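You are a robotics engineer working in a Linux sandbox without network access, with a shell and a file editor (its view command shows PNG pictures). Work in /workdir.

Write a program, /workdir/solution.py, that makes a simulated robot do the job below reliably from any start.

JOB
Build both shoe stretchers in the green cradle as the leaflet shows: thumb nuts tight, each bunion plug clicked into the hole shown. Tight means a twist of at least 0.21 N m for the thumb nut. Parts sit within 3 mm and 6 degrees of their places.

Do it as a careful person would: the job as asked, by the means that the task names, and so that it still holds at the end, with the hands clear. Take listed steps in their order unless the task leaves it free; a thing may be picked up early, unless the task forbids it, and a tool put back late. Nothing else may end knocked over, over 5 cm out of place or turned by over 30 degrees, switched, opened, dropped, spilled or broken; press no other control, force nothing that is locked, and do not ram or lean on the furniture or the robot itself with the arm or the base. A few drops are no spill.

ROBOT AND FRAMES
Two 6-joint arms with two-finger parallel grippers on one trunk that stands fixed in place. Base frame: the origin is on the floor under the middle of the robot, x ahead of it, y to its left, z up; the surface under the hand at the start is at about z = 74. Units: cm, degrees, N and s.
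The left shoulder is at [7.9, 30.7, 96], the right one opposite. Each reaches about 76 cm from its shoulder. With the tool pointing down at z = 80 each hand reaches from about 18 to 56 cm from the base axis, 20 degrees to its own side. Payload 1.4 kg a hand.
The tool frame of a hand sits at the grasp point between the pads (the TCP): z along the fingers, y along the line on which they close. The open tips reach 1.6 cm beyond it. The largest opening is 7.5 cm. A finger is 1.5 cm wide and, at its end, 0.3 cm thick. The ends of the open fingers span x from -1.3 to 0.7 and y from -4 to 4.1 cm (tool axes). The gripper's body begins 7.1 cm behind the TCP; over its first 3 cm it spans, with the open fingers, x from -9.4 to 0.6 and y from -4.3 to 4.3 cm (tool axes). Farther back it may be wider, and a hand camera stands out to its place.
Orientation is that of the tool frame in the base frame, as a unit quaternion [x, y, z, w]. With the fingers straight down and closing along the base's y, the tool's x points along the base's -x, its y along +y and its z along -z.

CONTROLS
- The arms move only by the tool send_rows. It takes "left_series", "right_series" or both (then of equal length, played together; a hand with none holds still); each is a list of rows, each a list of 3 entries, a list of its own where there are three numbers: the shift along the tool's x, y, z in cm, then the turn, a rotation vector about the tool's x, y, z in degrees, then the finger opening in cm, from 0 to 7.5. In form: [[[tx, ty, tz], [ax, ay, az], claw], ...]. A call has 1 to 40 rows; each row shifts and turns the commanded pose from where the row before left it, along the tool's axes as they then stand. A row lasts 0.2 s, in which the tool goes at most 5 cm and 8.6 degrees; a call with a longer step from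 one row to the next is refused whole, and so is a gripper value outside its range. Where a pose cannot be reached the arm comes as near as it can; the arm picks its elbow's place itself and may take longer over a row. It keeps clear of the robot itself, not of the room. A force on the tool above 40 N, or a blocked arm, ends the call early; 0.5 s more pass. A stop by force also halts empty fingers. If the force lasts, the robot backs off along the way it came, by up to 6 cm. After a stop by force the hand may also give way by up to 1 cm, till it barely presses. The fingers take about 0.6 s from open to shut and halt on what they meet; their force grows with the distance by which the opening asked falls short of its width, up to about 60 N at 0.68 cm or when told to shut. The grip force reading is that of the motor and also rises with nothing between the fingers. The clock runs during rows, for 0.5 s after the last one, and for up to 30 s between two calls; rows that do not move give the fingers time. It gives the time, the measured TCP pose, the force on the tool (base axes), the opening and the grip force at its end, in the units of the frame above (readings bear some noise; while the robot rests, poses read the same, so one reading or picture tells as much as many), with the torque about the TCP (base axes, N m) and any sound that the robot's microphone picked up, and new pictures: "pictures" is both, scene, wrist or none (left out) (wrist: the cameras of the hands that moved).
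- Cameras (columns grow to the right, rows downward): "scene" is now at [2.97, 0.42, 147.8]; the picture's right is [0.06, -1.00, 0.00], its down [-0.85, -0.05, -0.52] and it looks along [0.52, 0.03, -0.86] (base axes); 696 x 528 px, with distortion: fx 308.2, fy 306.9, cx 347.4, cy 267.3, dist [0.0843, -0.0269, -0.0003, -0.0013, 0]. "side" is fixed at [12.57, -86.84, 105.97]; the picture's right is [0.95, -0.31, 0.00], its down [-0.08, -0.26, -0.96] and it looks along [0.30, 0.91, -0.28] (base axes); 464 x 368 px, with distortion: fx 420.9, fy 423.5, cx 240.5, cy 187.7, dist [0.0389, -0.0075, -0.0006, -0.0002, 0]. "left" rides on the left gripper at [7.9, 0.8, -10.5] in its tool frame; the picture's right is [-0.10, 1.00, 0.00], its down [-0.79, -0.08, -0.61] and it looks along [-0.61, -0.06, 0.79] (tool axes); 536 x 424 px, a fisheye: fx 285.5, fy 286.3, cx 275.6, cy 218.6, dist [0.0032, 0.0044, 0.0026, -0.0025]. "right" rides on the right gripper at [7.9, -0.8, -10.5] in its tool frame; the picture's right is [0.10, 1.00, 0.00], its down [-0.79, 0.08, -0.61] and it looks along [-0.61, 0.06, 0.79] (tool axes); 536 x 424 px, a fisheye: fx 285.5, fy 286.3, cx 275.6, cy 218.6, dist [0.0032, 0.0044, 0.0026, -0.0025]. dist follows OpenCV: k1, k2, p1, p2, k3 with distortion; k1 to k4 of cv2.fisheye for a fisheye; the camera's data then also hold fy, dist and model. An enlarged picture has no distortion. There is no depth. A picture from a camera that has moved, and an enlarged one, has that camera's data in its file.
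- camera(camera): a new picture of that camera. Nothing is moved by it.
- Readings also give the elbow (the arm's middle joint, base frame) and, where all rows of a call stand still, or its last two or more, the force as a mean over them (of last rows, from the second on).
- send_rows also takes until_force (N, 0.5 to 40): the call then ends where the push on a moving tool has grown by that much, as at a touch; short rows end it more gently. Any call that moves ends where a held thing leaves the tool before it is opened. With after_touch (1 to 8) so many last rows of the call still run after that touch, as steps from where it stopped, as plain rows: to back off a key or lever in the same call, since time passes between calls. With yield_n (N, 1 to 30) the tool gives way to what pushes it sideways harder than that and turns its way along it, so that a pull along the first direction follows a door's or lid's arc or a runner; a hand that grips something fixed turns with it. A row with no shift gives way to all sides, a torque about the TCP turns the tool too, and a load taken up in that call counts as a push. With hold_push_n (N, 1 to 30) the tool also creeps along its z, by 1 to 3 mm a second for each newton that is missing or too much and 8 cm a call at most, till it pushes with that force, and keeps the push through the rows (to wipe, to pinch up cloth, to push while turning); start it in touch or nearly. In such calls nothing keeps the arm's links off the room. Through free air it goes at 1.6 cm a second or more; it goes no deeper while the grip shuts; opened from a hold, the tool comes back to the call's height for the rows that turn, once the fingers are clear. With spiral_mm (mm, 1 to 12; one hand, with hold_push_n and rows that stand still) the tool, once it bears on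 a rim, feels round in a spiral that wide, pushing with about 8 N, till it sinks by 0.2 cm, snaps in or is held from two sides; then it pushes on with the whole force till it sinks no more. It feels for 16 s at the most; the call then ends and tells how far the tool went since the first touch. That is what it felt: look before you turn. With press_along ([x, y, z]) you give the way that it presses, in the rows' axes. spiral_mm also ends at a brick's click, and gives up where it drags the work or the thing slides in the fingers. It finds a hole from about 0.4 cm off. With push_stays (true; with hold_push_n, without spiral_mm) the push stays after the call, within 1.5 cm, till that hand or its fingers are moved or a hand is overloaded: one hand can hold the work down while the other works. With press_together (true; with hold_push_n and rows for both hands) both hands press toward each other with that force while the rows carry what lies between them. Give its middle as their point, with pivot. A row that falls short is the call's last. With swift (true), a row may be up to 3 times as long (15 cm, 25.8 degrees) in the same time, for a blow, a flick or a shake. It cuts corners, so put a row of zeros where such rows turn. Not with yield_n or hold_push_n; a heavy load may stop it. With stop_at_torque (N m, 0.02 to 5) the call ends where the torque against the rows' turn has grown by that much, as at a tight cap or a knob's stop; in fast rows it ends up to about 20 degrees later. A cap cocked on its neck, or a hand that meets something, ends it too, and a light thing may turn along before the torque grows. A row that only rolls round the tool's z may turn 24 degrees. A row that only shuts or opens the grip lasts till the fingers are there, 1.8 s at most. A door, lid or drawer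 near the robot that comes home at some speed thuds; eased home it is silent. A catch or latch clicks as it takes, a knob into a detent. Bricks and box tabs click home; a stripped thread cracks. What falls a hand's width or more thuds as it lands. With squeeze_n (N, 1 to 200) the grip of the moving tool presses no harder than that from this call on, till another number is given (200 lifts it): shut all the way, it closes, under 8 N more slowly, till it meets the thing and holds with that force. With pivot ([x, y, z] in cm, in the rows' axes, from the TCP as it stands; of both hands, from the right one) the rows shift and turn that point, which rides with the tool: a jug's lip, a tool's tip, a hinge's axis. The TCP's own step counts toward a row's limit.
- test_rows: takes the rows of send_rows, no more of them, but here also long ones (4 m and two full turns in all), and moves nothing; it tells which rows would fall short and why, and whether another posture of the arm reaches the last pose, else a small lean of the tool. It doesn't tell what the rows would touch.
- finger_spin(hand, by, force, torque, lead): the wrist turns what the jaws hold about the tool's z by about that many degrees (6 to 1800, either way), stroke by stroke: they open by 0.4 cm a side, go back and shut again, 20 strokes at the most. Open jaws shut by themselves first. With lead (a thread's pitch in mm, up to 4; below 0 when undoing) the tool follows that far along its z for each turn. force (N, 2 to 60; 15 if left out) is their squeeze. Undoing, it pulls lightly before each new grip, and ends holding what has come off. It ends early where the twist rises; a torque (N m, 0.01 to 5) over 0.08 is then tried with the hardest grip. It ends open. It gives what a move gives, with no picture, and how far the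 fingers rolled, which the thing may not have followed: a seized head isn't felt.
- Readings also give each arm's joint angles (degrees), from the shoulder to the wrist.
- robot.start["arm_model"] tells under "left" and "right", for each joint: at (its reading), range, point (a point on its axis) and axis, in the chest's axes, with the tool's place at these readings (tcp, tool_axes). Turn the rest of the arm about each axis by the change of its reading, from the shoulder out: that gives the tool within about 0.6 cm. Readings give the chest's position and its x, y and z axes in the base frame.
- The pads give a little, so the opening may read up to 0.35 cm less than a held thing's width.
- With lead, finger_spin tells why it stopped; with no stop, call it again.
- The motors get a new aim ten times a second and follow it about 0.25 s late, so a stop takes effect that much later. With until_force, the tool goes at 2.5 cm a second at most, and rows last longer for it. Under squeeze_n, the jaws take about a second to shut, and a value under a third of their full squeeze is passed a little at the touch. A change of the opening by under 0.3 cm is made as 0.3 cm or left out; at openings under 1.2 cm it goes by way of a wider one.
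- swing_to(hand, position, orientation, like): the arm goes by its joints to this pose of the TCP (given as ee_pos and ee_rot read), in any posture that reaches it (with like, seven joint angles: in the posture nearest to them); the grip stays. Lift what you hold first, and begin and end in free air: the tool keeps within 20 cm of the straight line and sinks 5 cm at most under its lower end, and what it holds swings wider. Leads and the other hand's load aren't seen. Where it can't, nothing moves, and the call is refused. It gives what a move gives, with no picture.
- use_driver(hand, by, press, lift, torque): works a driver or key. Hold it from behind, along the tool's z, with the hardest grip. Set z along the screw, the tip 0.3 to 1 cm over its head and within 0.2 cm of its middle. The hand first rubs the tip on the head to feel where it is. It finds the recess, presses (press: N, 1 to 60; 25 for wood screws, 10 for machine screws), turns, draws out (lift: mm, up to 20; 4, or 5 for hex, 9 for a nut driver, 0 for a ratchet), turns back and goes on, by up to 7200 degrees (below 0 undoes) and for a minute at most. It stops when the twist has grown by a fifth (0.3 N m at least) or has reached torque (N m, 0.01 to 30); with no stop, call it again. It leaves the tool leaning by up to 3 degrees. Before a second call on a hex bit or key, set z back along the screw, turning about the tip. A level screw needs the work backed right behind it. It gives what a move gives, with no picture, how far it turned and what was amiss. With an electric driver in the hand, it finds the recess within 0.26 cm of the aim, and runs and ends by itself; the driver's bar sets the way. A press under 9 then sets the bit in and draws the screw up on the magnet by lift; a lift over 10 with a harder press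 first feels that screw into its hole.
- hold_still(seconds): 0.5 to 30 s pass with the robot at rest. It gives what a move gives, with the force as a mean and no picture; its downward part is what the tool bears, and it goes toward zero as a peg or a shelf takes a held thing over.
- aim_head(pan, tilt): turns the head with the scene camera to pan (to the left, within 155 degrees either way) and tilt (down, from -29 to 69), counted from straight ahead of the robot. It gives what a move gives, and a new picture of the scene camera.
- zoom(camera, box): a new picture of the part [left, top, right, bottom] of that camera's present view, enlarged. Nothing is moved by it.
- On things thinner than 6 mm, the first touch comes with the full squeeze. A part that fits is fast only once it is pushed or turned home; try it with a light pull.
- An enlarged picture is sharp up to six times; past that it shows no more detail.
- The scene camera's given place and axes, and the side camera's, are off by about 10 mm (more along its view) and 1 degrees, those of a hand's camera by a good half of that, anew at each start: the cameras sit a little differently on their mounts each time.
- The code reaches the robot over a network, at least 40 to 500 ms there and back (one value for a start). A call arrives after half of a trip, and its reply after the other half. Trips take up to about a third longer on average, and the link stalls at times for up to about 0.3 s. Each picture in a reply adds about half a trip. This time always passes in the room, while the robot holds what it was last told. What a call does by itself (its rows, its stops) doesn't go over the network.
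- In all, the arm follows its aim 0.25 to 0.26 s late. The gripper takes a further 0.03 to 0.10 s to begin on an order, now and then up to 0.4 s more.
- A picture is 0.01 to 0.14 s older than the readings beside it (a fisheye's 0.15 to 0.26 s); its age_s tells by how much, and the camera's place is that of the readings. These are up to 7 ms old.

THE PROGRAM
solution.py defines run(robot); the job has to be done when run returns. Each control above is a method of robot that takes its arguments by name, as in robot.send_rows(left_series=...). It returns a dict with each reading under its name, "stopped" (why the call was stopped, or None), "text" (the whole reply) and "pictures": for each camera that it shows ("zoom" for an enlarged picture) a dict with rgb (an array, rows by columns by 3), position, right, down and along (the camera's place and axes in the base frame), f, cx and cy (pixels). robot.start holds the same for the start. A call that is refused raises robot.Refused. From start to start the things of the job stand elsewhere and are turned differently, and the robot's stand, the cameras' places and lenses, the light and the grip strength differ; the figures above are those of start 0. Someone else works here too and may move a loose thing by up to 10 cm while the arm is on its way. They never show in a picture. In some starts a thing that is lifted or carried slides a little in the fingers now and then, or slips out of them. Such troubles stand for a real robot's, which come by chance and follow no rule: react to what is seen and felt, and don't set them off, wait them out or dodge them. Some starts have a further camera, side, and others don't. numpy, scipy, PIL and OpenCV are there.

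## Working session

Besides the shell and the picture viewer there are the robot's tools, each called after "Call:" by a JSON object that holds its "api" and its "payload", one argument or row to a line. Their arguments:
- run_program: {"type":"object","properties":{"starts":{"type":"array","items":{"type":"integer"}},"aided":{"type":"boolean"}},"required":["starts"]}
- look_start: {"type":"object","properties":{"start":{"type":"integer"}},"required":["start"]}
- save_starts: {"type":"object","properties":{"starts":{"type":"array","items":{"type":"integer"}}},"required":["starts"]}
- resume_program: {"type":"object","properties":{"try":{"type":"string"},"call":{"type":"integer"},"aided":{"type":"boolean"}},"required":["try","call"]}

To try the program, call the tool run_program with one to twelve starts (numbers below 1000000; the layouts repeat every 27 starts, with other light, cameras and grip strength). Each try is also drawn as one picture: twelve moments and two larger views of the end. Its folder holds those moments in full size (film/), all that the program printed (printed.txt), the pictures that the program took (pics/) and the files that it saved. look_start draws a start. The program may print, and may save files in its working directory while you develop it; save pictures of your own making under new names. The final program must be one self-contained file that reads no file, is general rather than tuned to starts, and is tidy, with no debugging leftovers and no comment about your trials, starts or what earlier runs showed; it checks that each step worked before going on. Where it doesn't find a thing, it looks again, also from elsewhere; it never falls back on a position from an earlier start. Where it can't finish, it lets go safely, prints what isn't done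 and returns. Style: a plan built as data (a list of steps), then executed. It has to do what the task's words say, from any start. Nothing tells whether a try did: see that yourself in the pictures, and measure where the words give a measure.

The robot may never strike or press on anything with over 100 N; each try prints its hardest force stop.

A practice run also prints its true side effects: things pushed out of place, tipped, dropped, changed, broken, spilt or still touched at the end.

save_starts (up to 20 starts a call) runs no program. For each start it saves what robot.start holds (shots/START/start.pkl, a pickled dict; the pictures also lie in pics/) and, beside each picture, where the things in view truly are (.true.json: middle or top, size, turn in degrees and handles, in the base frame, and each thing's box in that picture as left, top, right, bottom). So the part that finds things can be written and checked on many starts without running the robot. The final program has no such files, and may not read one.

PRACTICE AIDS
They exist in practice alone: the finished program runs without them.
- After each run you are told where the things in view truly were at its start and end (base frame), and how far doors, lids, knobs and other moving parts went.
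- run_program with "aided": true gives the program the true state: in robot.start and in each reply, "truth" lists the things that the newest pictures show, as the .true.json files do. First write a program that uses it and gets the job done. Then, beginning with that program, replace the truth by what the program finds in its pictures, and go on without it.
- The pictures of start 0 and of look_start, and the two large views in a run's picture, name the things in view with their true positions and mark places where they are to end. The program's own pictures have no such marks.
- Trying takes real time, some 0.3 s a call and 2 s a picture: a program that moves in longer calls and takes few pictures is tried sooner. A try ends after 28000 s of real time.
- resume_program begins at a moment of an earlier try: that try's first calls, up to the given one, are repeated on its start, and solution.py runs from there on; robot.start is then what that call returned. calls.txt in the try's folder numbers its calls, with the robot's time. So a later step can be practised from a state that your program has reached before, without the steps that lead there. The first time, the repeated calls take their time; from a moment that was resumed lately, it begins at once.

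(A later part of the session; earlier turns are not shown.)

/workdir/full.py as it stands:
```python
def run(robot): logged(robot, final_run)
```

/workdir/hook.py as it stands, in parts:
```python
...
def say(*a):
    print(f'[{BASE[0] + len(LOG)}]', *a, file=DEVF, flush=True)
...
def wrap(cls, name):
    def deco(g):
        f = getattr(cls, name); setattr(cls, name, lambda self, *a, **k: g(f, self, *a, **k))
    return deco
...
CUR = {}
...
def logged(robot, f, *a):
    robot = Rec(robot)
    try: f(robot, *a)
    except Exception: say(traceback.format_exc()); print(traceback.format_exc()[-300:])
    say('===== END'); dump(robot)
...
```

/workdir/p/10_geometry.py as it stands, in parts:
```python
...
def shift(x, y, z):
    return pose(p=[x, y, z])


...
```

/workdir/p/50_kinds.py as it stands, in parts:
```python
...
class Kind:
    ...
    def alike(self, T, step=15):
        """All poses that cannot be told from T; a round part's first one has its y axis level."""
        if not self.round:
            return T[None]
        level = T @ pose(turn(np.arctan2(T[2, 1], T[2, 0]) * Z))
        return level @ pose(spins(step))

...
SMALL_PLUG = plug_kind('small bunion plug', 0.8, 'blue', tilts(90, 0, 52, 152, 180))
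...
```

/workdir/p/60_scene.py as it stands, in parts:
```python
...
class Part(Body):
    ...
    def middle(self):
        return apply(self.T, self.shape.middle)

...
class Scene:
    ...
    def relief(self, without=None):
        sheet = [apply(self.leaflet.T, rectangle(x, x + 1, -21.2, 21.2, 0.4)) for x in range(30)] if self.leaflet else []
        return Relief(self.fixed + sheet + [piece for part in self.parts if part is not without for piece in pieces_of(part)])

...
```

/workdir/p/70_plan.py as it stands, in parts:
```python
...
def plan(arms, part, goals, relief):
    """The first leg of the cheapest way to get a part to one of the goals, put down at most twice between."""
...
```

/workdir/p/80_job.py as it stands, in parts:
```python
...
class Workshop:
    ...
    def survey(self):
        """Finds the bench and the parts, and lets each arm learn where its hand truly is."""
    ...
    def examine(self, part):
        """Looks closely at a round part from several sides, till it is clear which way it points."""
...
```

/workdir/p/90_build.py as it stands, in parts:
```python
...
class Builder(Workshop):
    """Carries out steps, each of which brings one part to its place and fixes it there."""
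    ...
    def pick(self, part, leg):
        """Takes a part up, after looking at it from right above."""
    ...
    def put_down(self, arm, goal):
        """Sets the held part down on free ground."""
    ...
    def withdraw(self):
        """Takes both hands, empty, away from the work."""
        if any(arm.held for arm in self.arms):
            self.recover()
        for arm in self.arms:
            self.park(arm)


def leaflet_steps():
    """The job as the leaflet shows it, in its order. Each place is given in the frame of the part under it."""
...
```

```bash
cd /workdir && cat > e18.py <<'EOF'
@wrap(Arm, 'grip')
def _(f, self, *a, **k):
    t = self.reply['clock']; f(self, *a, **k); say('  GRIP', a, k, 'width', self.width, 'force', self.reply[self.name + '_finger_force'], 'dt', round(self.reply['clock'] - t, 1))
def test(robot):
    steps = leaflet_steps(); b = Builder(robot, steps); b.survey()
    for kind in (SMALL_PLUG,):
        part = min([p for p in b.scene.parts if p.kind is kind], key=lambda p: p.middle[0])
        CUR['step'] = steps[0]._replace(kind=kind)
        b.examine(part)
        leg = plan(b.arms, part, kind.alike(shift(0, 0, 6)), b.scene.relief(part))
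        b.pick(part, leg); b.put_down(leg.arm, part.origin)
    b.withdraw()
def run(robot): logged(robot, test)
EOF
./mk e18.py
```

```text
(no output)
```

Call:
{"api": "run_program", "payload": {
  "starts": [9]
}}

```text
start 9: the program ran to its end; ended at 185 s after 77 calls; force stops 0; side effects: none; picture: runs/042_start9/film.png
truly, at the start (base frame, cm): stretcher spindle middle [40.0, 38.0, 78.1], turned 0.0 degrees; left beech toe half middle [48.1, 53.9, 76.7], turned 0.0 degrees; right beech toe half middle [48.1, 46.2, 76.7], turned 0.0 degrees; beech heel block middle [24.9, 60.0, 76.3], turned -85.0 degrees; stretcher spindle middle [40.0, 1.0, 78.1], turned 0.0 degrees; left cedar toe half middle [48.1, -7.1, 76.7], turned 0.0 degrees; right cedar toe half middle [48.1, -14.8, 76.7], turned 0.0 degrees; cedar heel block middle [29.3, -8.6, 76.3], turned 17.0 degrees; thumb nut middle [30.2, 44.2, 75.8], turned 133.0 degrees; thumb nut middle [29.5, -17.4, 75.8], turned -139.0 degrees; small bunion plug middle [36.7, 51.0, 75.7], turned 170.0 degrees; small bunion plug middle [21.0, 47.2, 74.8], turned -115.0 degrees; small bunion plug middle [57.1, -13.9, 75.7], turned 172.0 degrees; small bunion plug middle [39.1, -30.6, 74.8], turned 92.0 degrees; large bunion plug middle [45.7, 64.8, 75.1], turned 62.0 degrees; large bunion plug middle [24.6, -24.1, 76.0], turned 163.0 degrees
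truly, at the end (base frame, cm): stretcher spindle middle [40.0, 38.0, 78.1], turned 0.0 degrees; left beech toe half middle [48.1, 53.9, 76.7], turned 0.0 degrees; right beech toe half middle [48.1, 46.2, 76.7], turned 0.0 degrees; beech heel block middle [24.9, 60.0, 76.3], turned -85.0 degrees; stretcher spindle middle [40.0, 1.0, 78.1], turned 0.0 degrees; left cedar toe half middle [48.1, -7.1, 76.7], turned 0.0 degrees; right cedar toe half middle [48.1, -14.8, 76.7], turned 0.0 degrees; cedar heel block middle [29.3, -8.6, 76.3], turned 17.0 degrees; thumb nut middle [30.2, 44.2, 75.8], turned 133.0 degrees; thumb nut middle [29.5, -17.4, 75.8], turned -139.0 degrees; small bunion plug middle [36.7, 51.1, 75.7], turned 106.0 degrees; small bunion plug middle [21.0, 47.2, 74.8], turned -115.0 degrees; small bunion plug middle [57.1, -13.8, 75.7], turned 116.0 degrees; small bunion plug middle [39.1, -30.6, 74.8], turned 92.0 degrees; large bunion plug middle [45.7, 64.8, 75.1], turned 62.0 degrees; large bunion plug middle [24.6, -24.1, 76.0], turned 163.0 degrees
```

```bash
cd /workdir && cat runs/042_start9/dev.txt | cut -c1-220 | tail -32
```

```text
[46]    left beech toe [ 7.63 34.3   1.8 ] tilt   0.1 yaw   -0.1 m 0.00 n 0
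[46]    right beech to [ 7.67 26.61  1.7 ] tilt   0.4 yaw    0.0 m 0.00 n 0
[46]    beech heel blo [-15.53  40.49   1.47] tilt   1.2 yaw  -85.0 m 0.00 n 0
[46]    left cedar toe [  7.67 -26.61   1.8 ] tilt   0.1 yaw    0.1 m 0.00 n 0
[46]    right cedar to [  7.67 -34.33   1.8 ] tilt   0.0 yaw   -0.0 m 0.00 n 0
[46]    cedar heel blo [-11.27 -28.08   1.4 ] tilt   0.2 yaw   17.2 m 0.79 n 25
[46]    spindle        [ -0.55 -18.47   3.19] tilt   0.0 yaw    0.1 m 0.52 n 40
[46]    small bunion p [-19.37  27.59  -0.07] tilt  90.1 yaw  -25.0 m 0.00 n 0
[46]    small bunion p [-3.8 31.4  0.8] tilt  90.1 yaw -165.4 m 0.00 n 0
[46]    thumb nut      [-10.29  24.67   0.9 ] tilt   0.1 yaw  -25.2 m 0.00 n 0
[46]    large bunion p [ 5.18 45.14  0.23] tilt   0.1 yaw  -67.1 m 0.00 n 0
[46]    small bunion p [ 16.51 -33.36   0.8 ] tilt  90.0 yaw -152.8 m 0.00 n 0
[46]    small bunion p [ -1.33 -49.97  -0.07] tilt  90.0 yaw    1.5 m 0.00 n 0
[46]    thumb nut      [-10.97 -36.84   0.91] tilt   0.2 yaw   70.5 m 0.00 n 0
[46]    large bunion p [-15.92 -43.58   1.11] tilt   0.5 yaw  -98.9 m 0.79 n 15
[46]    large bunion p [ 13.07 -40.49   1.1 ] tilt   0.1 yaw  -54.1 m 0.00 n 0
[50]   look l corr [ 0.07 -0.01 -0.03 -0.03 -0.16  0.13] b 0.76/277 
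[54]   look l corr [ 0.03  0.05 -0.03 -0.15  0.16 -0.04] b 0.44/800 
[55] examined small bunion p [-19.43  27.57  -0.07] tilt  90.6 yaw  -24.1 m 0.69 n 75
[55] pick small bunion p [-19.43  27.57  -0.07] tilt  90.6 yaw  -24.1 m 0.69 n 75 left STAGE [-7.2 28.5  0.8] price 13.5 lean 1 0 mid [0.  0.  0.5] aside 0.0
[59]   look l corr [ 0.01  0.1  -0.03  0.13  0.07 -0.1 ] b 0.81/312 
[62]   look l corr [ 0.02  0.03  0.01  0.08 -0.    0.08] b 0.81/282 
[64]   look l corr [-0.    0.02  0.02 -0.04  0.07  0.04] b 0.81/247 
[65]   GRIP (0, 4, 8) {} width 1.57 force 2.1 dt 3.3
[66]   GRIP (0, 25, 6) {} width 1.48 force 22.2 dt 1.7
[68]   look l corr [ 0.06  0.05  0.04  0.17 -0.12 -0.01] b 0.75/302 held m 0.69/24 vs grasp [-0.03  0.01 -0.   -0.   -0.1  -0.05]
[68] picked width 1.48 vs plan [-0.07  0.01 -0.11 -0.    0.21 -0.05]
[71]   look l corr [ 0.02 -0.03 -0.02 -0.04  0.01 -0.15] b 0.81/279 held m 0.70/22 vs grasp [-0.04  0.02 -0.01 -0.   -0.15 -0.01]
[73]   GRIP (2.7,) {'wait': 3} width 2.69 force 0.0 dt 1.5
[75]   look l corr [ 0.01  0.06 -0.03  0.09 -0.01  0.07] b 0.76/304 
[75] let go small bunion p [-19.42  27.7   -0.21] tilt  91.4 yaw  -24.5 m 0.78 n 33 [29.98 -0.79]
[77] ===== END
```

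```bash
cd /workdir && rm -rf p_bak4 && cp -r p p_bak4 && ./mk full.py
```

```text
(no output)
```

Call:
{"api": "run_program", "payload": {
  "starts": [0,14,7,4,1,10,11,2,5,8,3,15]
}}

```text
start 0: the program ran to its end; ended at 2161 s after 1222 calls; force stops 0; side effects: none; picture: runs/043_start0/film.png
truly, at the start (base frame, cm): stretcher spindle middle [50.0, 23.0, 78.1], turned 0.0 degrees; left beech toe half middle [58.1, 38.9, 76.7], turned 0.0 degrees; right beech toe half middle [58.1, 31.2, 76.7], turned 0.0 degrees; beech heel block middle [37.1, 31.6, 76.3], turned 113.0 degrees; stretcher spindle middle [50.0, -14.0, 78.1], turned 0.0 degrees; left cedar toe half middle [58.1, -22.1, 76.7], turned 0.0 degrees; right cedar toe half middle [58.1, -29.8, 76.7], turned 0.0 degrees; cedar heel block middle [44.9, -28.2, 76.3], turned 180.0 degrees; thumb nut middle [57.6, 47.8, 75.8], turned -92.0 degrees; thumb nut middle [31.5, -32.1, 75.0], turned -165.0 degrees; small bunion plug middle [70.6, 27.5, 75.1], turned -8.0 degrees; small bunion plug middle [37.9, 46.9, 75.7], turned -17.0 degrees; small bunion plug middle [46.7, -40.8, 74.8], turned -131.0 degrees; small bunion plug middle [35.6, -41.0, 74.8], turned -109.0 degrees; large bunion plug middle [41.3, 41.4, 76.0], turned -60.0 degrees; large bunion plug middle [37.2, -34.3, 76.0], turned 93.0 degrees
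truly, at the end (base frame, cm): stretcher spindle middle [48.9, 10.7, 79.5], turned 0.0 degrees; left beech toe half middle [59.0, 13.3, 78.7], turned -1.0 degrees; right beech toe half middle [59.0, 8.1, 78.7], turned -1.0 degrees; beech heel block middle [41.1, 10.7, 79.9], turned -1.0 degrees; stretcher spindle middle [48.9, -1.7, 79.5], turned 0.0 degrees; left cedar toe half middle [59.0, 0.8, 78.7], turned 1.0 degrees; right cedar toe half middle [59.1, -4.3, 78.7], turned 0.0 degrees; cedar heel block middle [41.1, -1.7, 79.9], turned 0.0 degrees; thumb nut middle [41.0, -1.7, 82.2], turned -172.0 degrees; thumb nut middle [41.0, 10.7, 82.2], turned -45.0 degrees; small bunion plug middle [54.0, -3.8, 80.7], turned 83.0 degrees; small bunion plug middle [62.6, 12.7, 79.8], turned 109.0 degrees; small bunion plug middle [62.6, 0.4, 79.8], turned -131.0 degrees; small bunion plug middle [54.0, 8.6, 80.7], turned -79.0 degrees; large bunion plug middle [59.2, 12.8, 79.8], turned -115.0 degrees; large bunion plug middle [54.0, 0.3, 80.7], turned 136.0 degrees
Both shoe stretchers are built.

start 14: the program ran to its end; ended at 374 s after 217 calls; force stops 0; side effects: none; picture: runs/043_start14/film.png
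truly, at the start (base frame, cm): stretcher spindle middle [45.0, 38.0, 78.1], turned 0.0 degrees; left beech toe half middle [53.1, 53.9, 76.7], turned 0.0 degrees; right beech toe half middle [53.1, 46.2, 76.7], turned 0.0 degrees; beech heel block middle [34.7, 46.6, 76.3], turned 124.0 degrees; stretcher spindle middle [45.0, 1.0, 78.1], turned 0.0 degrees; left cedar toe half middle [53.1, -7.1, 76.7], turned 0.0 degrees; right cedar toe half middle [53.1, -14.8, 76.7], turned 0.0 degrees; cedar heel block middle [41.9, -6.6, 76.3], turned -83.0 degrees; thumb nut middle [27.7, 61.5, 75.8], turned -164.0 degrees; thumb nut middle [30.1, -12.5, 75.8], turned 41.0 degrees; small bunion plug middle [40.9, 49.7, 75.7], turned 11.0 degrees; small bunion plug middle [55.9, 63.0, 75.7], turned -3.0 degrees; small bunion plug middle [71.0, -7.9, 74.8], turned 136.0 degrees; small bunion plug middle [35.5, -11.9, 75.7], turned 157.0 degrees; large bunion plug middle [26.1, 37.0, 75.1], turned 146.0 degrees; large bunion plug middle [28.6, -23.2, 76.0], turned -78.0 degrees
truly, at the end (base frame, cm): stretcher spindle middle [44.0, 25.7, 79.5], turned 0.0 degrees; left beech toe half middle [54.1, 28.3, 78.7], turned 0.0 degrees; right beech toe half middle [55.9, 36.7, 76.7], turned -9.0 degrees; beech heel block middle [34.7, 46.6, 76.3], turned 125.0 degrees; stretcher spindle middle [43.9, 13.3, 79.5], turned 0.0 degrees; left cedar toe half middle [53.1, -7.1, 76.7], turned 0.0 degrees; right cedar toe half middle [53.1, -14.8, 76.7], turned 0.0 degrees; cedar heel block middle [41.9, -6.6, 76.3], turned -83.0 degrees; thumb nut middle [27.7, 61.5, 75.8], turned -164.0 degrees; thumb nut middle [30.1, -12.5, 75.8], turned 41.0 degrees; small bunion plug middle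 [41.0, 49.7, 75.7], turned 12.0 degrees; small bunion plug middle [56.0, 63.0, 75.7], turned 6.0 degrees; small bunion plug middle [71.0, -7.9, 74.8], turned 136.0 degrees; small bunion plug middle [35.4, -11.9, 75.7], turned 159.0 degrees; large bunion plug middle [26.1, 37.0, 75.1], turned 146.0 degrees; large bunion plug middle [28.6, -23.2, 76.0], turned -78.0 degrees
right beech toe half: the left arm stopped: stopped in row 7 (left hand): the held thing left the tool; the commanded pose is now the measured one
right beech toe half: the left arm stopped: stopped in row 10 (left hand): the held thing left the tool; the commanded pose is now the measured one
right beech toe half: found no way to bring the right beech toe half to its place
right beech toe half: found no way to bring the right beech toe half to its place
right beech toe half: found no way to bring the right beech toe half to its place
right beech toe half: found no way to bring the right beech toe half to its place
right beech toe half: found no way to bring the right beech toe half to its place
right beech toe half: found no way to bring the right beech toe half to its place
Not done: right beech toe half; left cedar toe half; right cedar toe half; beech heel block; cedar heel block; beech thumb nut; cedar thumb nut; small bunion plug in the left beech toe half; small bunion plug in the left cedar toe half; small bunion plug in the right beech toe half; small bunion plug in the right cedar toe half; large bunion plug in the left beech toe half; large bunion plug in the right cedar toe half; large bunion plug in the left cedar toe half

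start 7: the program ran to its end; ended at 2513 s after 1168 calls; force stops 0; side effects: none; picture: runs/043_start7/film.png
truly, at the start (base frame, cm): stretcher spindle middle [50.0, 43.0, 78.1], turned 0.0 degrees; left beech toe half middle [58.1, 58.9, 76.7], turned 0.0 degrees; right beech toe half middle [58.1, 51.1, 76.7], turned 0.0 degrees; beech heel block middle [45.1, 56.2, 76.3], turned -116.0 degrees; stretcher spindle middle [50.0, 6.0, 78.1], turned 0.0 degrees; left cedar toe half middle [58.1, -2.1, 76.7], turned 0.0 degrees; right cedar toe half middle [58.1, -9.9, 76.7], turned 0.0 degrees; cedar heel block middle [40.3, -2.9, 76.3], turned -31.0 degrees; thumb nut middle [33.8, 66.9, 75.8], turned -129.0 degrees; thumb nut middle [69.3, -12.5, 75.3], turned 68.0 degrees; small bunion plug middle [67.4, 57.6, 75.7], turned 21.0 degrees; small bunion plug middle [31.4, 50.9, 74.8], turned 95.0 degrees; small bunion plug middle [67.7, 5.1, 75.7], turned 77.0 degrees; small bunion plug middle [32.9, -19.1, 75.7], turned 55.0 degrees; large bunion plug middle [32.2, 43.5, 75.1], turned -177.0 degrees; large bunion plug middle [53.7, -19.4, 76.0], turned 56.0 degrees
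truly, at the end (base frame, cm): stretcher spindle middle [49.0, 30.7, 79.5], turned 0.0 degrees; left beech toe half middle [59.0, 33.3, 78.7], turned 0.0 degrees; right beech toe half middle [59.0, 28.1, 78.7], turned 0.0 degrees; beech heel block middle [41.1, 30.8, 79.9], turned 0.0 degrees; stretcher spindle middle [48.9, 18.3, 79.5], turned 0.0 degrees; left cedar toe half middle [59.0, 20.8, 78.7], turned 0.0 degrees; right cedar toe half middle [59.0, 15.7, 78.7], turned 0.0 degrees; cedar heel block middle [41.1, 18.4, 79.9], turned 0.0 degrees; thumb nut middle [41.1, 30.8, 82.2], turned -175.0 degrees; thumb nut middle [41.0, 18.4, 82.2], turned 105.0 degrees; small bunion plug middle [62.6, 32.8, 79.8], turned 177.0 degrees; small bunion plug middle [54.0, 16.2, 80.7], turned -92.0 degrees; small bunion plug middle [62.6, 20.3, 79.8], turned -158.0 degrees; small bunion plug middle [54.0, 28.6, 80.7], turned 119.0 degrees; large bunion plug middle [59.2, 32.8, 79.8], turned -153.0 degrees; large bunion plug middle [54.0, 20.4, 80.7], turned -117.0 degrees
Both shoe stretchers are built.

start 4: the program ran to its end; ended at 2742 s after 1437 calls; force stops 0; side effects: none; picture: runs/043_start4/film.png
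truly, at the start (base frame, cm): stretcher spindle middle [50.0, 38.0, 78.1], turned 0.0 degrees; left beech toe half middle [58.1, 53.9, 76.7], turned 0.0 degrees; right beech toe half middle [58.1, 46.2, 76.7], turned 0.0 degrees; beech heel block middle [36.8, 49.0, 76.3], turned 101.0 degrees; stretcher spindle middle [50.0, 1.0, 78.1], turned 0.0 degrees; left cedar toe half middle [58.1, -7.1, 76.7], turned 0.0 degrees; right cedar toe half middle [58.1, -14.8, 76.7], turned 0.0 degrees; cedar heel block middle [35.9, -23.9, 76.3], turned 132.0 degrees; thumb nut middle [32.9, 59.4, 75.8], turned 44.0 degrees; thumb nut middle [69.5, -8.5, 75.0], turned -179.0 degrees; small bunion plug middle [31.2, 43.9, 74.8], turned 147.0 degrees; small bunion plug middle [36.4, 64.5, 74.8], turned -171.0 degrees; small bunion plug middle [33.1, -12.7, 75.7], turned 46.0 degrees; small bunion plug middle [43.7, -27.2, 74.8], turned 64.0 degrees; large bunion plug middle [44.4, 63.1, 76.0], turned -18.0 degrees; large bunion plug middle [36.4, -6.8, 76.0], turned -146.0 degrees
truly, at the end (base frame, cm): stretcher spindle middle [49.0, 25.7, 79.5], turned 0.0 degrees; left beech toe half middle [59.1, 28.2, 78.7], turned -2.0 degrees; right beech toe half middle [59.1, 23.1, 78.7], turned 0.0 degrees; beech heel block middle [41.1, 25.7, 79.9], turned 0.0 degrees; stretcher spindle middle [48.9, 13.3, 79.5], turned 0.0 degrees; left cedar toe half middle [59.0, 15.9, 78.7], turned -1.0 degrees; right cedar toe half middle [59.1, 10.8, 78.7], turned 0.0 degrees; cedar heel block middle [41.2, 13.4, 79.9], turned 0.0 degrees; thumb nut middle [41.1, 25.8, 82.2], turned -141.0 degrees; thumb nut middle [41.0, 13.3, 82.2], turned 153.0 degrees; small bunion plug middle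 [62.6, 27.7, 79.8], turned -148.0 degrees; small bunion plug middle [54.0, 11.2, 80.7], turned -113.0 degrees; small bunion plug middle [62.5, 15.4, 79.9], turned -168.0 degrees; small bunion plug middle [54.0, 23.6, 80.7], turned -30.0 degrees; large bunion plug middle [54.0, 15.6, 80.7], turned -126.0 degrees; large bunion plug middle [59.2, 27.8, 79.8], turned -138.0 degrees
small bunion plug in the left beech toe half: the small bunion plug has not snapped in
small bunion plug in the left cedar toe half: the small bunion plug has not snapped in
small bunion plug in the left cedar toe half: the small bunion plug has not snapped in
small bunion plug in the left cedar toe half: the small bunion plug has not snapped in
small bunion plug in the left cedar toe half: the small bunion plug has not snapped in
small bunion plug in the left cedar toe half: the small bunion plug has not snapped in
small bunion plug in the left cedar toe half: the small bunion plug has not snapped in
small bunion plug in the left cedar toe half: the small bunion plug has not snapped in
small bunion plug in the left cedar toe half: the small bunion plug has not snapped in
Not done: small bunion plug in the left cedar toe half

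start 1: the program ran to its end; ended at 720 s after 468 calls; force stops 0; side effects: none; picture: runs/043_start1/film.png
truly, at the start (base frame, cm): stretcher spindle middle [50.0, 28.0, 78.1], turned 0.0 degrees; left beech toe half middle [58.1, 43.9, 76.7], turned 0.0 degrees; right beech toe half middle [58.1, 36.2, 76.7], turned 0.0 degrees; beech heel block middle [38.3, 41.1, 76.3], turned -82.0 degrees; stretcher spindle middle [50.0, -9.0, 78.1], turned 0.0 degrees; left cedar toe half middle [58.1, -17.1, 76.7], turned 0.0 degrees; right cedar toe half middle [58.1, -24.8, 76.7], turned 0.0 degrees; cedar heel block middle [46.0, -20.2, 76.3], turned -14.0 degrees; thumb nut middle [31.6, 38.9, 75.3], turned 51.0 degrees; thumb nut middle [31.7, -5.7, 75.3], turned 137.0 degrees; small bunion plug middle [68.4, 30.5, 75.7], turned -95.0 degrees; small bunion plug middle [60.9, 52.7, 75.7], turned -150.0 degrees; small bunion plug middle [40.7, -26.4, 75.7], turned -105.0 degrees; small bunion plug middle [47.9, -26.9, 75.7], turned -170.0 degrees; large bunion plug middle [45.2, 34.0, 76.0], turned -76.0 degrees; large bunion plug middle [64.7, -34.0, 76.0], turned 99.0 degrees
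truly, at the end (base frame, cm): stretcher spindle middle [49.0, 15.8, 79.5], turned 0.0 degrees; left beech toe half middle [59.1, 18.3, 78.7], turned -1.0 degrees; right beech toe half middle [59.1, 13.2, 78.7], turned 0.0 degrees; beech heel block middle [37.4, 44.9, 76.3], turned -71.0 degrees; stretcher spindle middle [49.0, 3.3, 79.5], turned 0.0 degrees; left cedar toe half middle [59.1, 5.9, 78.7], turned 0.0 degrees; right cedar toe half middle [59.1, 0.7, 78.7], turned 1.0 degrees; cedar heel block middle [46.0, -20.2, 76.3], turned -14.0 degrees; thumb nut middle [31.6, 38.9, 75.2], turned 50.0 degrees; thumb nut middle [31.7, -5.7, 75.3], turned 139.0 degrees; small bunion plug middle [68.4, 30.5, 75.7], turned -87.0 degrees; small bunion plug middle [60.9, 52.7, 75.7], turned -150.0 degrees; small bunion plug middle [40.7, -26.4, 75.7], turned -105.0 degrees; small bunion plug middle [47.9, -26.9, 75.7], turned -170.0 degrees; large bunion plug middle [45.2, 34.0, 76.0], turned -76.0 degrees; large bunion plug middle [64.7, -34.0, 76.0], turned 99.0 degrees
beech heel block: the beech heel block is not where it was
beech heel block: the left arm stopped: stopped in row 7 (left hand): the held thing left the tool; the commanded pose is now the measured one
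beech heel block: the beech heel block is not where it was
beech heel block: the beech heel block is not where it was
beech heel block: the beech heel block is not where it was
beech heel block: the beech heel block is not where it was
beech heel block: the beech heel block is not where it was
beech heel block: the beech heel block is not where it was
Not done: beech heel block; cedar heel block; beech thumb nut; cedar thumb nut; small bunion plug in the left beech toe half; small bunion plug in the left cedar toe half; small bunion plug in the right beech toe half; small bunion plug in the right cedar toe half; large bunion plug in the left beech toe half; large bunion plug in the right cedar toe half; large bunion plug in the left cedar toe half

start 10: the program ran to its end; ended at 209 s after 101 calls; force stops 0; side effects: none; picture: runs/043_start10/film.png
truly, at the start (base frame, cm): stretcher spindle middle [50.0, 23.0, 78.1], turned 0.0 degrees; left beech toe half middle [58.1, 38.9, 76.7], turned 0.0 degrees; right beech toe half middle [58.1, 31.2, 76.7], turned 0.0 degrees; beech heel block middle [38.2, 34.9, 76.3], turned 129.0 degrees; stretcher spindle middle [49.7, -13.8, 78.1], turned -178.0 degrees; left cedar toe half middle [58.1, -22.1, 76.7], turned 0.0 degrees; right cedar toe half middle [58.1, -29.8, 76.7], turned 0.0 degrees; cedar heel block middle [43.1, -24.5, 76.3], turned 0.0 degrees; thumb nut middle [50.1, 48.0, 75.8], turned 67.0 degrees; thumb nut middle [35.5, -36.0, 75.8], turned 68.0 degrees; small bunion plug middle [60.9, 48.1, 75.7], turned -138.0 degrees; small bunion plug middle [64.1, 43.3, 75.7], turned -92.0 degrees; small bunion plug middle [68.1, -39.0, 75.7], turned 142.0 degrees; small bunion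 plug middle [35.2, -29.6, 75.7], turned 120.0 degrees; large bunion plug middle [32.7, 46.1, 76.0], turned 57.0 degrees; large bunion plug middle [39.7, -30.0, 76.0], turned -15.0 degrees
truly, at the end (base frame, cm): stretcher spindle middle [49.0, 10.7, 79.5], turned 0.0 degrees; left beech toe half middle [58.1, 38.8, 76.7], turned 0.0 degrees; right beech toe half middle [58.1, 31.1, 76.7], turned 0.0 degrees; beech heel block middle [38.2, 34.9, 76.3], turned 129.0 degrees; stretcher spindle middle [49.7, -13.8, 78.1], turned -178.0 degrees; left cedar toe half middle [58.1, -22.2, 76.7], turned 0.0 degrees; right cedar toe half middle [58.1, -29.9, 76.7], turned 0.0 degrees; cedar heel block middle [43.1, -24.5, 76.3], turned 0.0 degrees; thumb nut middle [50.1, 48.0, 75.8], turned 67.0 degrees; thumb nut middle [35.5, -36.0, 75.8], turned 68.0 degrees; small bunion plug middle [60.9, 48.1, 75.7], turned -138.0 degrees; small bunion plug middle [64.1, 43.3, 75.7], turned -92.0 degrees; small bunion plug middle [68.1, -39.0, 75.7], turned 142.0 degrees; small bunion plug middle [35.2, -29.6, 75.7], turned 120.0 degrees; large bunion plug middle [32.7, 46.1, 76.0], turned 57.0 degrees; large bunion plug middle [39.7, -30.0, 76.0], turned -15.0 degrees
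cedar spindle: found no way to bring the spindle to its place
cedar spindle: found no way to bring the spindle to its place
cedar spindle: found no way to bring the spindle to its place
cedar spindle: found no way to bring the spindle to its place
cedar spindle: found no way to bring the spindle to its place
cedar spindle: found no way to bring the spindle to its place
cedar spindle: found no way to bring the spindle to its place
cedar spindle: found no way to bring the spindle to its place
Not done: cedar spindle; left beech toe half; right beech toe half; left cedar toe half; right cedar toe half; beech heel block; cedar heel block; beech thumb nut; cedar thumb nut; small bunion plug in the left beech toe half; small bunion plug in the left cedar toe half; small bunion plug in the right beech toe half; small bunion plug in the right cedar toe half; large bunion plug in the left beech toe half; large bunion plug in the right cedar toe half; large bunion plug in the left cedar toe half

start 11: the program ran to its end; ended at 2840 s after 1340 calls; force stops 0; side effects: none; picture: runs/043_start11/film.png
truly, at the start (base frame, cm): stretcher spindle middle [50.0, 33.0, 78.1], turned 0.0 degrees; left beech toe half middle [58.1, 48.9, 76.7], turned 0.0 degrees; right beech toe half middle [58.1, 41.1, 76.7], turned 0.0 degrees; beech heel block middle [45.1, 42.2, 76.3], turned -149.0 degrees; stretcher spindle middle [50.0, -4.0, 78.1], turned 0.0 degrees; left cedar toe half middle [58.1, -12.1, 76.7], turned 0.0 degrees; right cedar toe half middle [58.1, -19.9, 76.7], turned 0.0 degrees; cedar heel block middle [44.9, -17.1, 76.3], turned 90.0 degrees; thumb nut middle [31.4, 49.6, 75.4], turned -90.0 degrees; thumb nut middle [37.9, -15.4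, 75.8], turned -71.0 degrees; small bunion plug middle [44.3, 61.4, 74.8], turned 95.0 degrees; small bunion plug middle [38.5, 51.3, 75.7], turned 24.0 degrees; small bunion plug middle [49.6, -28.6, 75.7], turned 57.0 degrees; small bunion plug middle [67.7, -7.6, 75.7], turned -145.0 degrees; large bunion plug middle [36.6, 57.6, 76.0], turned 95.0 degrees; large bunion plug middle [33.6, -30.3, 75.1], turned 173.0 degrees
truly, at the end (base frame, cm): stretcher spindle middle [49.0, 20.7, 79.5], turned 0.0 degrees; left beech toe half middle [59.1, 23.3, 78.7], turned 0.0 degrees; right beech toe half middle [59.0, 18.1, 78.7], turned 0.0 degrees; beech heel block middle [41.1, 20.7, 79.9], turned 0.0 degrees; stretcher spindle middle [49.0, 8.3, 79.5], turned 0.0 degrees; left cedar toe half middle [59.1, 10.8, 78.7], turned 0.0 degrees; right cedar toe half middle [59.1, 5.7, 78.7], turned 0.0 degrees; cedar heel block middle [41.1, 8.3, 79.9], turned 0.0 degrees; thumb nut middle [41.1, 20.8, 82.2], turned -91.0 degrees; thumb nut middle [41.1, 8.4, 82.2], turned -136.0 degrees; small bunion plug middle [62.7, 10.4, 79.8], turned 17.0 degrees; small bunion plug middle [62.6, 22.8, 79.8], turned 135.0 degrees; small bunion plug middle [54.1, 6.2, 80.7], turned -159.0 degrees; small bunion plug middle [54.0, 18.5, 80.7], turned 67.0 degrees; large bunion plug middle [59.2, 22.8, 79.8], turned 24.0 degrees; large bunion plug middle [54.1, 10.4, 80.7], turned 133.0 degrees
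Both shoe stretchers are built.

start 2: the program ran to its end; ended at 2122 s after 1231 calls; force stops 0; side effects: none; picture: runs/043_start2/film.png
truly, at the start (base frame, cm): stretcher spindle middle [50.0, 33.0, 78.1], turned 0.0 degrees; left beech toe half middle [58.1, 48.9, 76.7], turned 0.0 degrees; right beech toe half middle [58.1, 41.2, 76.7], turned 0.0 degrees; beech heel block middle [42.9, 47.1, 76.3], turned 4.0 degrees; stretcher spindle middle [53.4, -3.4, 78.1], turned 7.0 degrees; left cedar toe half middle [58.1, -12.1, 76.7], turned 0.0 degrees; right cedar toe half middle [58.1, -19.8, 76.7], turned 0.0 degrees; cedar heel block middle [44.4, -19.9, 76.3], turned -88.0 degrees; thumb nut middle [53.7, 59.9, 74.9], turned -48.0 degrees; thumb nut middle [31.7, -16.9, 75.3], turned -25.0 degrees; small bunion plug middle [34.2, 53.3, 75.7], turned 63.0 degrees; small bunion plug middle [40.5, 59.7, 74.8], turned 33.0 degrees; small bunion plug middle [37.5, -15.5, 75.7], turned 164.0 degrees; small bunion plug middle [33.3, -12.2, 75.7], turned 153.0 degrees; large bunion plug middle [32.0, 58.9, 75.1], turned 126.0 degrees; large bunion plug middle [51.1, -28.6, 76.0], turned -156.0 degrees
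truly, at the end (base frame, cm): stretcher spindle middle [49.0, 20.7, 79.5], turned 0.0 degrees; left beech toe half middle [59.1, 23.2, 78.7], turned -2.0 degrees; right beech toe half middle [59.1, 18.0, 78.7], turned -1.0 degrees; beech heel block middle [41.1, 20.8, 79.9], turned -1.0 degrees; stretcher spindle middle [49.0, 8.3, 79.5], turned 0.0 degrees; left cedar toe half middle [59.2, 10.9, 78.7], turned -1.0 degrees; right cedar toe half middle [59.1, 5.7, 78.7], turned -1.0 degrees; cedar heel block middle [41.2, 8.3, 79.9], turned 0.0 degrees; thumb nut middle [41.1, 8.4, 82.2], turned 173.0 degrees; thumb nut middle [41.1, 20.8, 82.2], turned 37.0 degrees; small bunion plug middle [62.7, 22.7, 79.8], turned 152.0 degrees; small bunion plug middle [54.0, 6.2, 80.7], turned -162.0 degrees; small bunion plug middle [62.8, 10.3, 79.8], turned 155.0 degrees; small bunion plug middle [54.1, 18.6, 80.7], turned 84.0 degrees; large bunion plug middle [59.3, 22.8, 79.8], turned 10.0 degrees; large bunion plug middle [54.2, 10.5, 80.7], turned 149.0 degrees
left cedar toe half: the left cedar toe half is not where it was
Both shoe stretchers are built.

start 5: the program ran to its end; ended at 2206 s after 1265 calls; force stops 0; side effects: none; picture: runs/043_start5/film.png
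truly, at the start (base frame, cm): stretcher spindle middle [45.0, 33.0, 78.1], turned 0.0 degrees; left beech toe half middle [53.1, 48.9, 76.7], turned 0.0 degrees; right beech toe half middle [53.1, 41.1, 76.7], turned 0.0 degrees; beech heel block middle [26.8, 51.8, 76.1], turned -91.0 degrees; stretcher spindle middle [45.0, -4.0, 78.1], turned 0.0 degrees; left cedar toe half middle [53.1, -12.1, 76.7], turned 0.0 degrees; right cedar toe half middle [53.1, -19.9, 76.7], turned 0.0 degrees; cedar heel block middle [35.1, -17.8, 76.3], turned 147.0 degrees; thumb nut middle [26.5, 41.6, 75.0], turned -7.0 degrees; thumb nut middle [62.5, -26.1, 75.8], turned -15.0 degrees; small bunion plug middle [50.7, 57.9, 75.7], turned 172.0 degrees; small bunion plug middle [57.9, 55.3, 75.7], turned -5.0 degrees; small bunion plug middle [42.2, -21.8, 75.7], turned -89.0 degrees; small bunion plug middle [58.1, -29.0, 75.7], turned -2.0 degrees; large bunion plug middle [28.2, 33.0, 76.0], turned -159.0 degrees; large bunion plug middle [27.7, -7.7, 76.0], turned -122.0 degrees
truly, at the end (base frame, cm): stretcher spindle middle [44.0, 20.7, 79.5], turned 0.0 degrees; left beech toe half middle [54.1, 23.2, 78.7], turned 0.0 degrees; right beech toe half middle [54.1, 18.1, 78.7], turned 0.0 degrees; beech heel block middle [36.2, 20.8, 79.9], turned 0.0 degrees; stretcher spindle middle [44.0, 8.3, 79.5], turned 0.0 degrees; left cedar toe half middle [54.1, 10.8, 78.7], turned -2.0 degrees; right cedar toe half middle [54.0, 5.7, 78.7], turned -1.0 degrees; cedar heel block middle [36.1, 8.3, 79.9], turned -2.0 degrees; thumb nut middle [36.1, 20.7, 82.2], turned 135.0 degrees; thumb nut middle [36.1, 8.3, 82.2], turned -43.0 degrees; small bunion plug middle [49.1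, 18.5, 80.7], turned 64.0 degrees; small bunion plug middle [49.0, 6.2, 80.7], turned -79.0 degrees; small bunion plug middle [57.6, 22.7, 79.8], turned 115.0 degrees; small bunion plug middle [57.6, 10.3, 79.8], turned -162.0 degrees; large bunion plug middle [54.2, 22.7, 79.8], turned 132.0 degrees; large bunion plug middle [49.0, 10.5, 80.7], turned -146.0 degrees
small bunion plug in the right cedar toe half: the fingers missed the small bunion plug
Both shoe stretchers are built.

start 8: the program ran to its end; ended at 2424 s after 1313 calls; force stops 0; side effects: none; picture: runs/043_start8/film.png
truly, at the start (base frame, cm): stretcher spindle middle [45.0, 38.0, 78.1], turned 0.0 degrees; left beech toe half middle [53.1, 53.9, 76.7], turned 0.0 degrees; right beech toe half middle [53.1, 46.2, 76.7], turned 0.0 degrees; beech heel block middle [31.5, 46.2, 76.3], turned 107.0 degrees; stretcher spindle middle [45.0, 1.0, 78.1], turned 0.0 degrees; left cedar toe half middle [53.1, -7.1, 76.7], turned 0.0 degrees; right cedar toe half middle [53.1, -14.8, 76.7], turned 0.0 degrees; cedar heel block middle [30.8, -13.3, 76.3], turned 155.0 degrees; thumb nut middle [30.9, 56.9, 75.8], turned 81.0 degrees; thumb nut middle [29.8, -22.6, 75.8], turned -89.0 degrees; small bunion plug middle [40.8, 57.5, 75.7], turned -126.0 degrees; small bunion plug middle [59.5, 59.9, 75.7], turned -115.0 degrees; small bunion plug middle [39.7, -17.2, 75.7], turned -161.0 degrees; small bunion plug middle [40.9, -4.3, 75.7], turned 137.0 degrees; large bunion plug middle [27.1, 64.3, 75.1], turned -88.0 degrees; large bunion plug middle [52.7, -17.8, 76.0], turned 179.0 degrees
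truly, at the end (base frame, cm): stretcher spindle middle [44.0, 25.7, 79.5], turned 0.0 degrees; left beech toe half middle [54.2, 28.3, 78.7], turned -1.0 degrees; right beech toe half middle [54.0, 23.1, 78.7], turned 0.0 degrees; beech heel block middle [36.1, 25.7, 79.9], turned 0.0 degrees; stretcher spindle middle [43.9, 13.4, 79.5], turned 0.0 degrees; left cedar toe half middle [54.0, 15.9, 78.7], turned -1.0 degrees; right cedar toe half middle [54.0, 10.7, 78.7], turned -1.0 degrees; cedar heel block middle [36.2, 13.4, 79.9], turned 0.0 degrees; thumb nut middle [36.1, 25.8, 82.2], turned -97.0 degrees; thumb nut middle [36.0, 13.4, 82.2], turned -146.0 degrees; small bunion plug middle [49.0, 11.3, 80.7], turned -165.0 degrees; small bunion plug middle [49.0, 23.6, 80.7], turned 95.0 degrees; small bunion plug middle [57.6, 15.4, 79.8], turned -132.0 degrees; small bunion plug middle [57.7, 27.7, 79.8], turned 101.0 degrees; large bunion plug middle [49.0, 15.5, 80.7], turned 40.0 degrees; large bunion plug middle [54.2, 11.2, 79.8], turned 95.0 degrees
cedar spindle: the spindle is not where it was
small bunion plug in the right cedar toe half: the hand does not get to the small bunion plug
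small bunion plug in the right cedar toe half: the fingers missed the small bunion plug
Both shoe stretchers are built.

start 3: the program did not end by itself; ended at 1589 s after 840 calls; force stops 0; side effects: none; picture: runs/043_start3/film.png
truly, at the start (base frame, cm): stretcher spindle middle [40.0, 28.0, 78.1], turned 0.0 degrees; left beech toe half middle [48.1, 43.9, 76.7], turned 0.0 degrees; right beech toe half middle [48.1, 36.2, 76.7], turned 0.0 degrees; beech heel block middle [34.3, 42.0, 76.3], turned 134.0 degrees; stretcher spindle middle [40.0, -9.0, 78.1], turned 0.0 degrees; left cedar toe half middle [48.1, -17.1, 76.7], turned 0.0 degrees; right cedar toe half middle [48.1, -24.8, 76.7], turned 0.0 degrees; cedar heel block middle [32.9, -24.3, 76.3], turned 163.0 degrees; thumb nut middle [33.5, 52.9, 75.8], turned 130.0 degrees; thumb nut middle [23.7, -32.1, 75.8], turned -88.0 degrees; small bunion plug middle [50.8, 53.1, 75.7], turned -51.0 degrees; small bunion plug middle [23.1, 40.4, 75.7], turned -104.0 degrees; small bunion plug middle [23.9, -28.3, 75.7], turned 9.0 degrees; small bunion plug middle [53.4, -30.5, 75.7], turned -100.0 degrees; large bunion plug middle [24.2, 34.8, 76.0], turned 27.0 degrees; large bunion plug middle [27.7, -34.2, 76.0], turned 3.0 degrees
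truly, at the end (base frame, cm): stretcher spindle middle [38.9, 15.7, 79.5], turned 0.0 degrees; left beech toe half middle [49.0, 18.2, 78.7], turned 0.0 degrees; right beech toe half middle [49.0, 13.1, 78.7], turned 0.0 degrees; beech heel block middle [31.1, 15.8, 79.9], turned -1.0 degrees; stretcher spindle middle [38.9, 3.3, 79.5], turned 0.0 degrees; left cedar toe half middle [49.1, 5.8, 78.7], turned -1.0 degrees; right cedar toe half middle [49.0, 0.7, 78.7], turned 1.0 degrees; cedar heel block middle [31.1, 3.3, 79.9], turned -1.0 degrees; thumb nut middle [31.0, 3.4, 82.2], turned -53.0 degrees; thumb nut middle [31.0, 15.7, 82.2], turned 131.0 degrees; small bunion plug middle [38.7, 38.0, 75.7], turned -91.0 degrees; small bunion plug middle [52.6, 17.7, 79.8], turned 90.0 degrees; small bunion plug middle [52.7, 5.3, 79.8], turned -116.0 degrees; small bunion plug middle [44.0, 13.6, 80.7], turned 47.0 degrees; large bunion plug middle [24.2, 34.8, 76.0], turned 27.0 degrees; large bunion plug middle [27.7, -34.2, 76.0], turned 3.0 degrees

start 15: the program ran to its end; ended at 2816 s after 1566 calls; force stops 0; side effects: none; picture: runs/043_start15/film.png
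truly, at the start (base frame, cm): stretcher spindle middle [40.0, 23.0, 78.1], turned 0.0 degrees; left beech toe half middle [48.1, 38.9, 76.7], turned 0.0 degrees; right beech toe half middle [48.1, 31.2, 76.7], turned 0.0 degrees; beech heel block middle [33.1, 33.5, 76.3], turned 0.0 degrees; stretcher spindle middle [40.0, -14.0, 78.1], turned 0.0 degrees; left cedar toe half middle [48.1, -22.1, 76.7], turned 0.0 degrees; right cedar toe half middle [48.1, -29.8, 76.7], turned 0.0 degrees; cedar heel block middle [36.9, -27.1, 76.3], turned 94.0 degrees; thumb nut middle [22.8, 43.0, 75.8], turned 26.0 degrees; thumb nut middle [32.0, -41.4, 74.9], turned 30.0 degrees; small bunion plug middle [23.9, 30.8, 75.7], turned -33.0 degrees; small bunion plug middle [31.7, 28.1, 75.7], turned 114.0 degrees; small bunion plug middle [40.4, -33.2, 75.7], turned 91.0 degrees; small bunion plug middle [57.3, -18.9, 75.7], turned -13.0 degrees; large bunion plug middle [31.2, 40.6, 76.0], turned -45.0 degrees; large bunion plug middle [43.7, -40.2, 75.1], turned 13.0 degrees
truly, at the end (base frame, cm): stretcher spindle middle [39.0, 10.8, 79.5], turned 0.0 degrees; left beech toe half middle [49.0, 13.4, 78.7], turned -1.0 degrees; right beech toe half middle [49.1, 8.2, 78.7], turned 2.0 degrees; beech heel block middle [31.2, 10.8, 79.9], turned 0.0 degrees; stretcher spindle middle [38.9, -1.7, 79.5], turned 0.0 degrees; left cedar toe half middle [49.0, 0.8, 78.7], turned 0.0 degrees; right cedar toe half middle [49.0, -4.3, 78.7], turned 0.0 degrees; cedar heel block middle [31.1, -1.7, 79.9], turned 0.0 degrees; thumb nut middle [31.1, 10.7, 82.2], turned -4.0 degrees; thumb nut middle [31.0, -1.7, 82.2], turned -117.0 degrees; small bunion plug middle [43.9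, 10.6, 79.5], turned 62.0 degrees; small bunion plug middle [52.6, 12.8, 79.8], turned 83.0 degrees; small bunion plug middle [44.0, -3.8, 80.7], turned -79.0 degrees; small bunion plug middle [52.6, 0.4, 79.8], turned -62.0 degrees; large bunion plug middle [49.2, 12.9, 79.8], turned -77.0 degrees; large bunion plug middle [49.2, -3.8, 79.8], turned -62.0 degrees
small bunion plug in the left cedar toe half: the small bunion plug does not go in
small bunion plug in the right beech toe half: the small bunion plug has not snapped in
small bunion plug in the right beech toe half: the small bunion plug has not snapped in
small bunion plug in the right beech toe half: the small bunion plug has not snapped in
small bunion plug in the right beech toe half: the small bunion plug has not snapped in
small bunion plug in the right beech toe half: the small bunion plug has not snapped in
small bunion plug in the right beech toe half: the small bunion plug has not snapped in
small bunion plug in the right beech toe half: the small bunion plug has not snapped in
small bunion plug in the right beech toe half: the small bunion plug has not snapped in
Not done: beech spindle; left beech toe half; right beech toe half; beech heel block; beech thumb nut; small bunion plug in the right beech toe half
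```

```bash
cd /workdir && cat sx && echo && tail -c 1500 runs/043_start3/printed.txt; tail -12 runs/043_start3/dev.txt | cut -c1-200; tail -5 runs/043_start3/calls.txt; ls runs/043_start3
```

```text
#!/bin/bash
# one line a step
python3 - $1 <<'PY'
import sys,re
out=''
for l in open(f'/workdir/runs/{sys.argv[1]}/dev.txt'):
    m=re.match(r'\[(\d+)\] +(.*)',l)
    if not m:
        out+='\n'+l.rstrip()[:150]; continue
    n,t=m.groups()
    if t.startswith('====='): out+=f"\n[{n}] "+re.sub(r' clock.*','',t[6:]).replace('bunion plug in the ','').replace(' toe half','')+': '
    elif t.startswith('pick '): g=re.search(r'tilt +(\S+).* (left|right) (final|STAGE).*price (\S+) lean (\d+) (\d+) mid \[(.*)\]',t); out+=f"{g[3][0]}{g[2][0]}(t{float(g[1]):.0f} p{g[4]} {g[5]}/{g[6]}) "
    elif t.startswith('SINK'): out+='v'
    elif t.startswith('PUSH'): f=t.split()[1]; out+='' if f=='4' else f' {f}'+('!' if 'stopped' in t else '')
    elif 'heard' in t: out+=' <'+re.search(r'heard: ([^|]*)',t)[1].strip()+'>'
    elif t.startswith('STROKE'): g=re.search(r'\((\d+).*felt (\S+) .*nut \[ *(\S+) +(\S+) *\]',t); out+=f" {float(g[4]):.2f}:{float(g[2]):.2f}".replace('0.','.')+('' if g[1]=='40' else '@'+g[1])
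    elif t.startswith('let go'): g=re.search(r'm (\S+) n \d+ \[ *(\S+) +(\S+) *\]',t); out+=f" go(m{g[1]} {g[2]},{g[3]}) " if float(g[2])<2 else f' down(m{g[1]}) '
    elif 'TROUBLE' in t: out+=f"\n    [{n}] !! {t[13:170]}\n    "
    elif t.startswith(('NOTE','SEARCH','REFUSED','stopped')): out+=f" [{n} {t[:70]}] "
    elif t.startswith('INSPECT') and 'False' in t: out+='\n  '+t
print(out)
PY

[815]   look l corr [-0.04  0.18  0.05  0.13 -0.07  0.21] b 0.55/569 
[817]   look l corr [ 0.   -0.06 -0.01 -0.    0.04 -0.03] b 0.55/566 
[819]   look l corr [ 0.01  0.01  0.01  0.05 -0.03  0.  ] b 0.55/562 
[821]   look l corr [ 0.12 -0.06  0.04  0.09 -0.14 -0.1 ] b 0.54/566 
[825]   look l corr [-0.12  0.18  0.01  0.1   0.06  0.22] b 0.56/545 held m 0.69/25 vs grasp [ 0.06  0.01  0.06  0.01 -0.41 -0.02]
[825] picked width 1.47 vs plan [-0.02  0.01  0.15  0.01 -0.73 -0.02]
[828]   look l corr [-0.03  0.05 -0.01 -0.07 -0.13  0.16] b 0.77/723 held m 0.79/26 vs grasp [ 0.06  0.01  0.08  0.01 -0.63 -0.05]
[832]   look l corr [ 0.06 -0.04 -0.03 -0.08 -0.15  0.01] b 0.74/744 
[832] let go small bunion p [-1.81 28.48  0.59] tilt  90.4 yaw  179.9 m 0.81 n 35 [37.12 -4.21]
[835]   look l corr [ 0.01  0.03  0.03  0.16 -0.07  0.12] b 0.63/494 
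[839]   look l corr [-0.   -0.02 -0.01  0.05  0.01 -0.02] b 0.79/495 
[840] examined small bunion p [-1.83 28.5   0.79] tilt  90.9 yaw -179.1 m 0.72 n 86
836 1583.6 s zoom
837 1584.5 s swing_to
838 1589.0 s send_rows
839 1589.0 s camera
840 1589.3 s zoom
calls.txt
dev.txt
film
film.png
pics
printed.txt
solution.py
st
v
```

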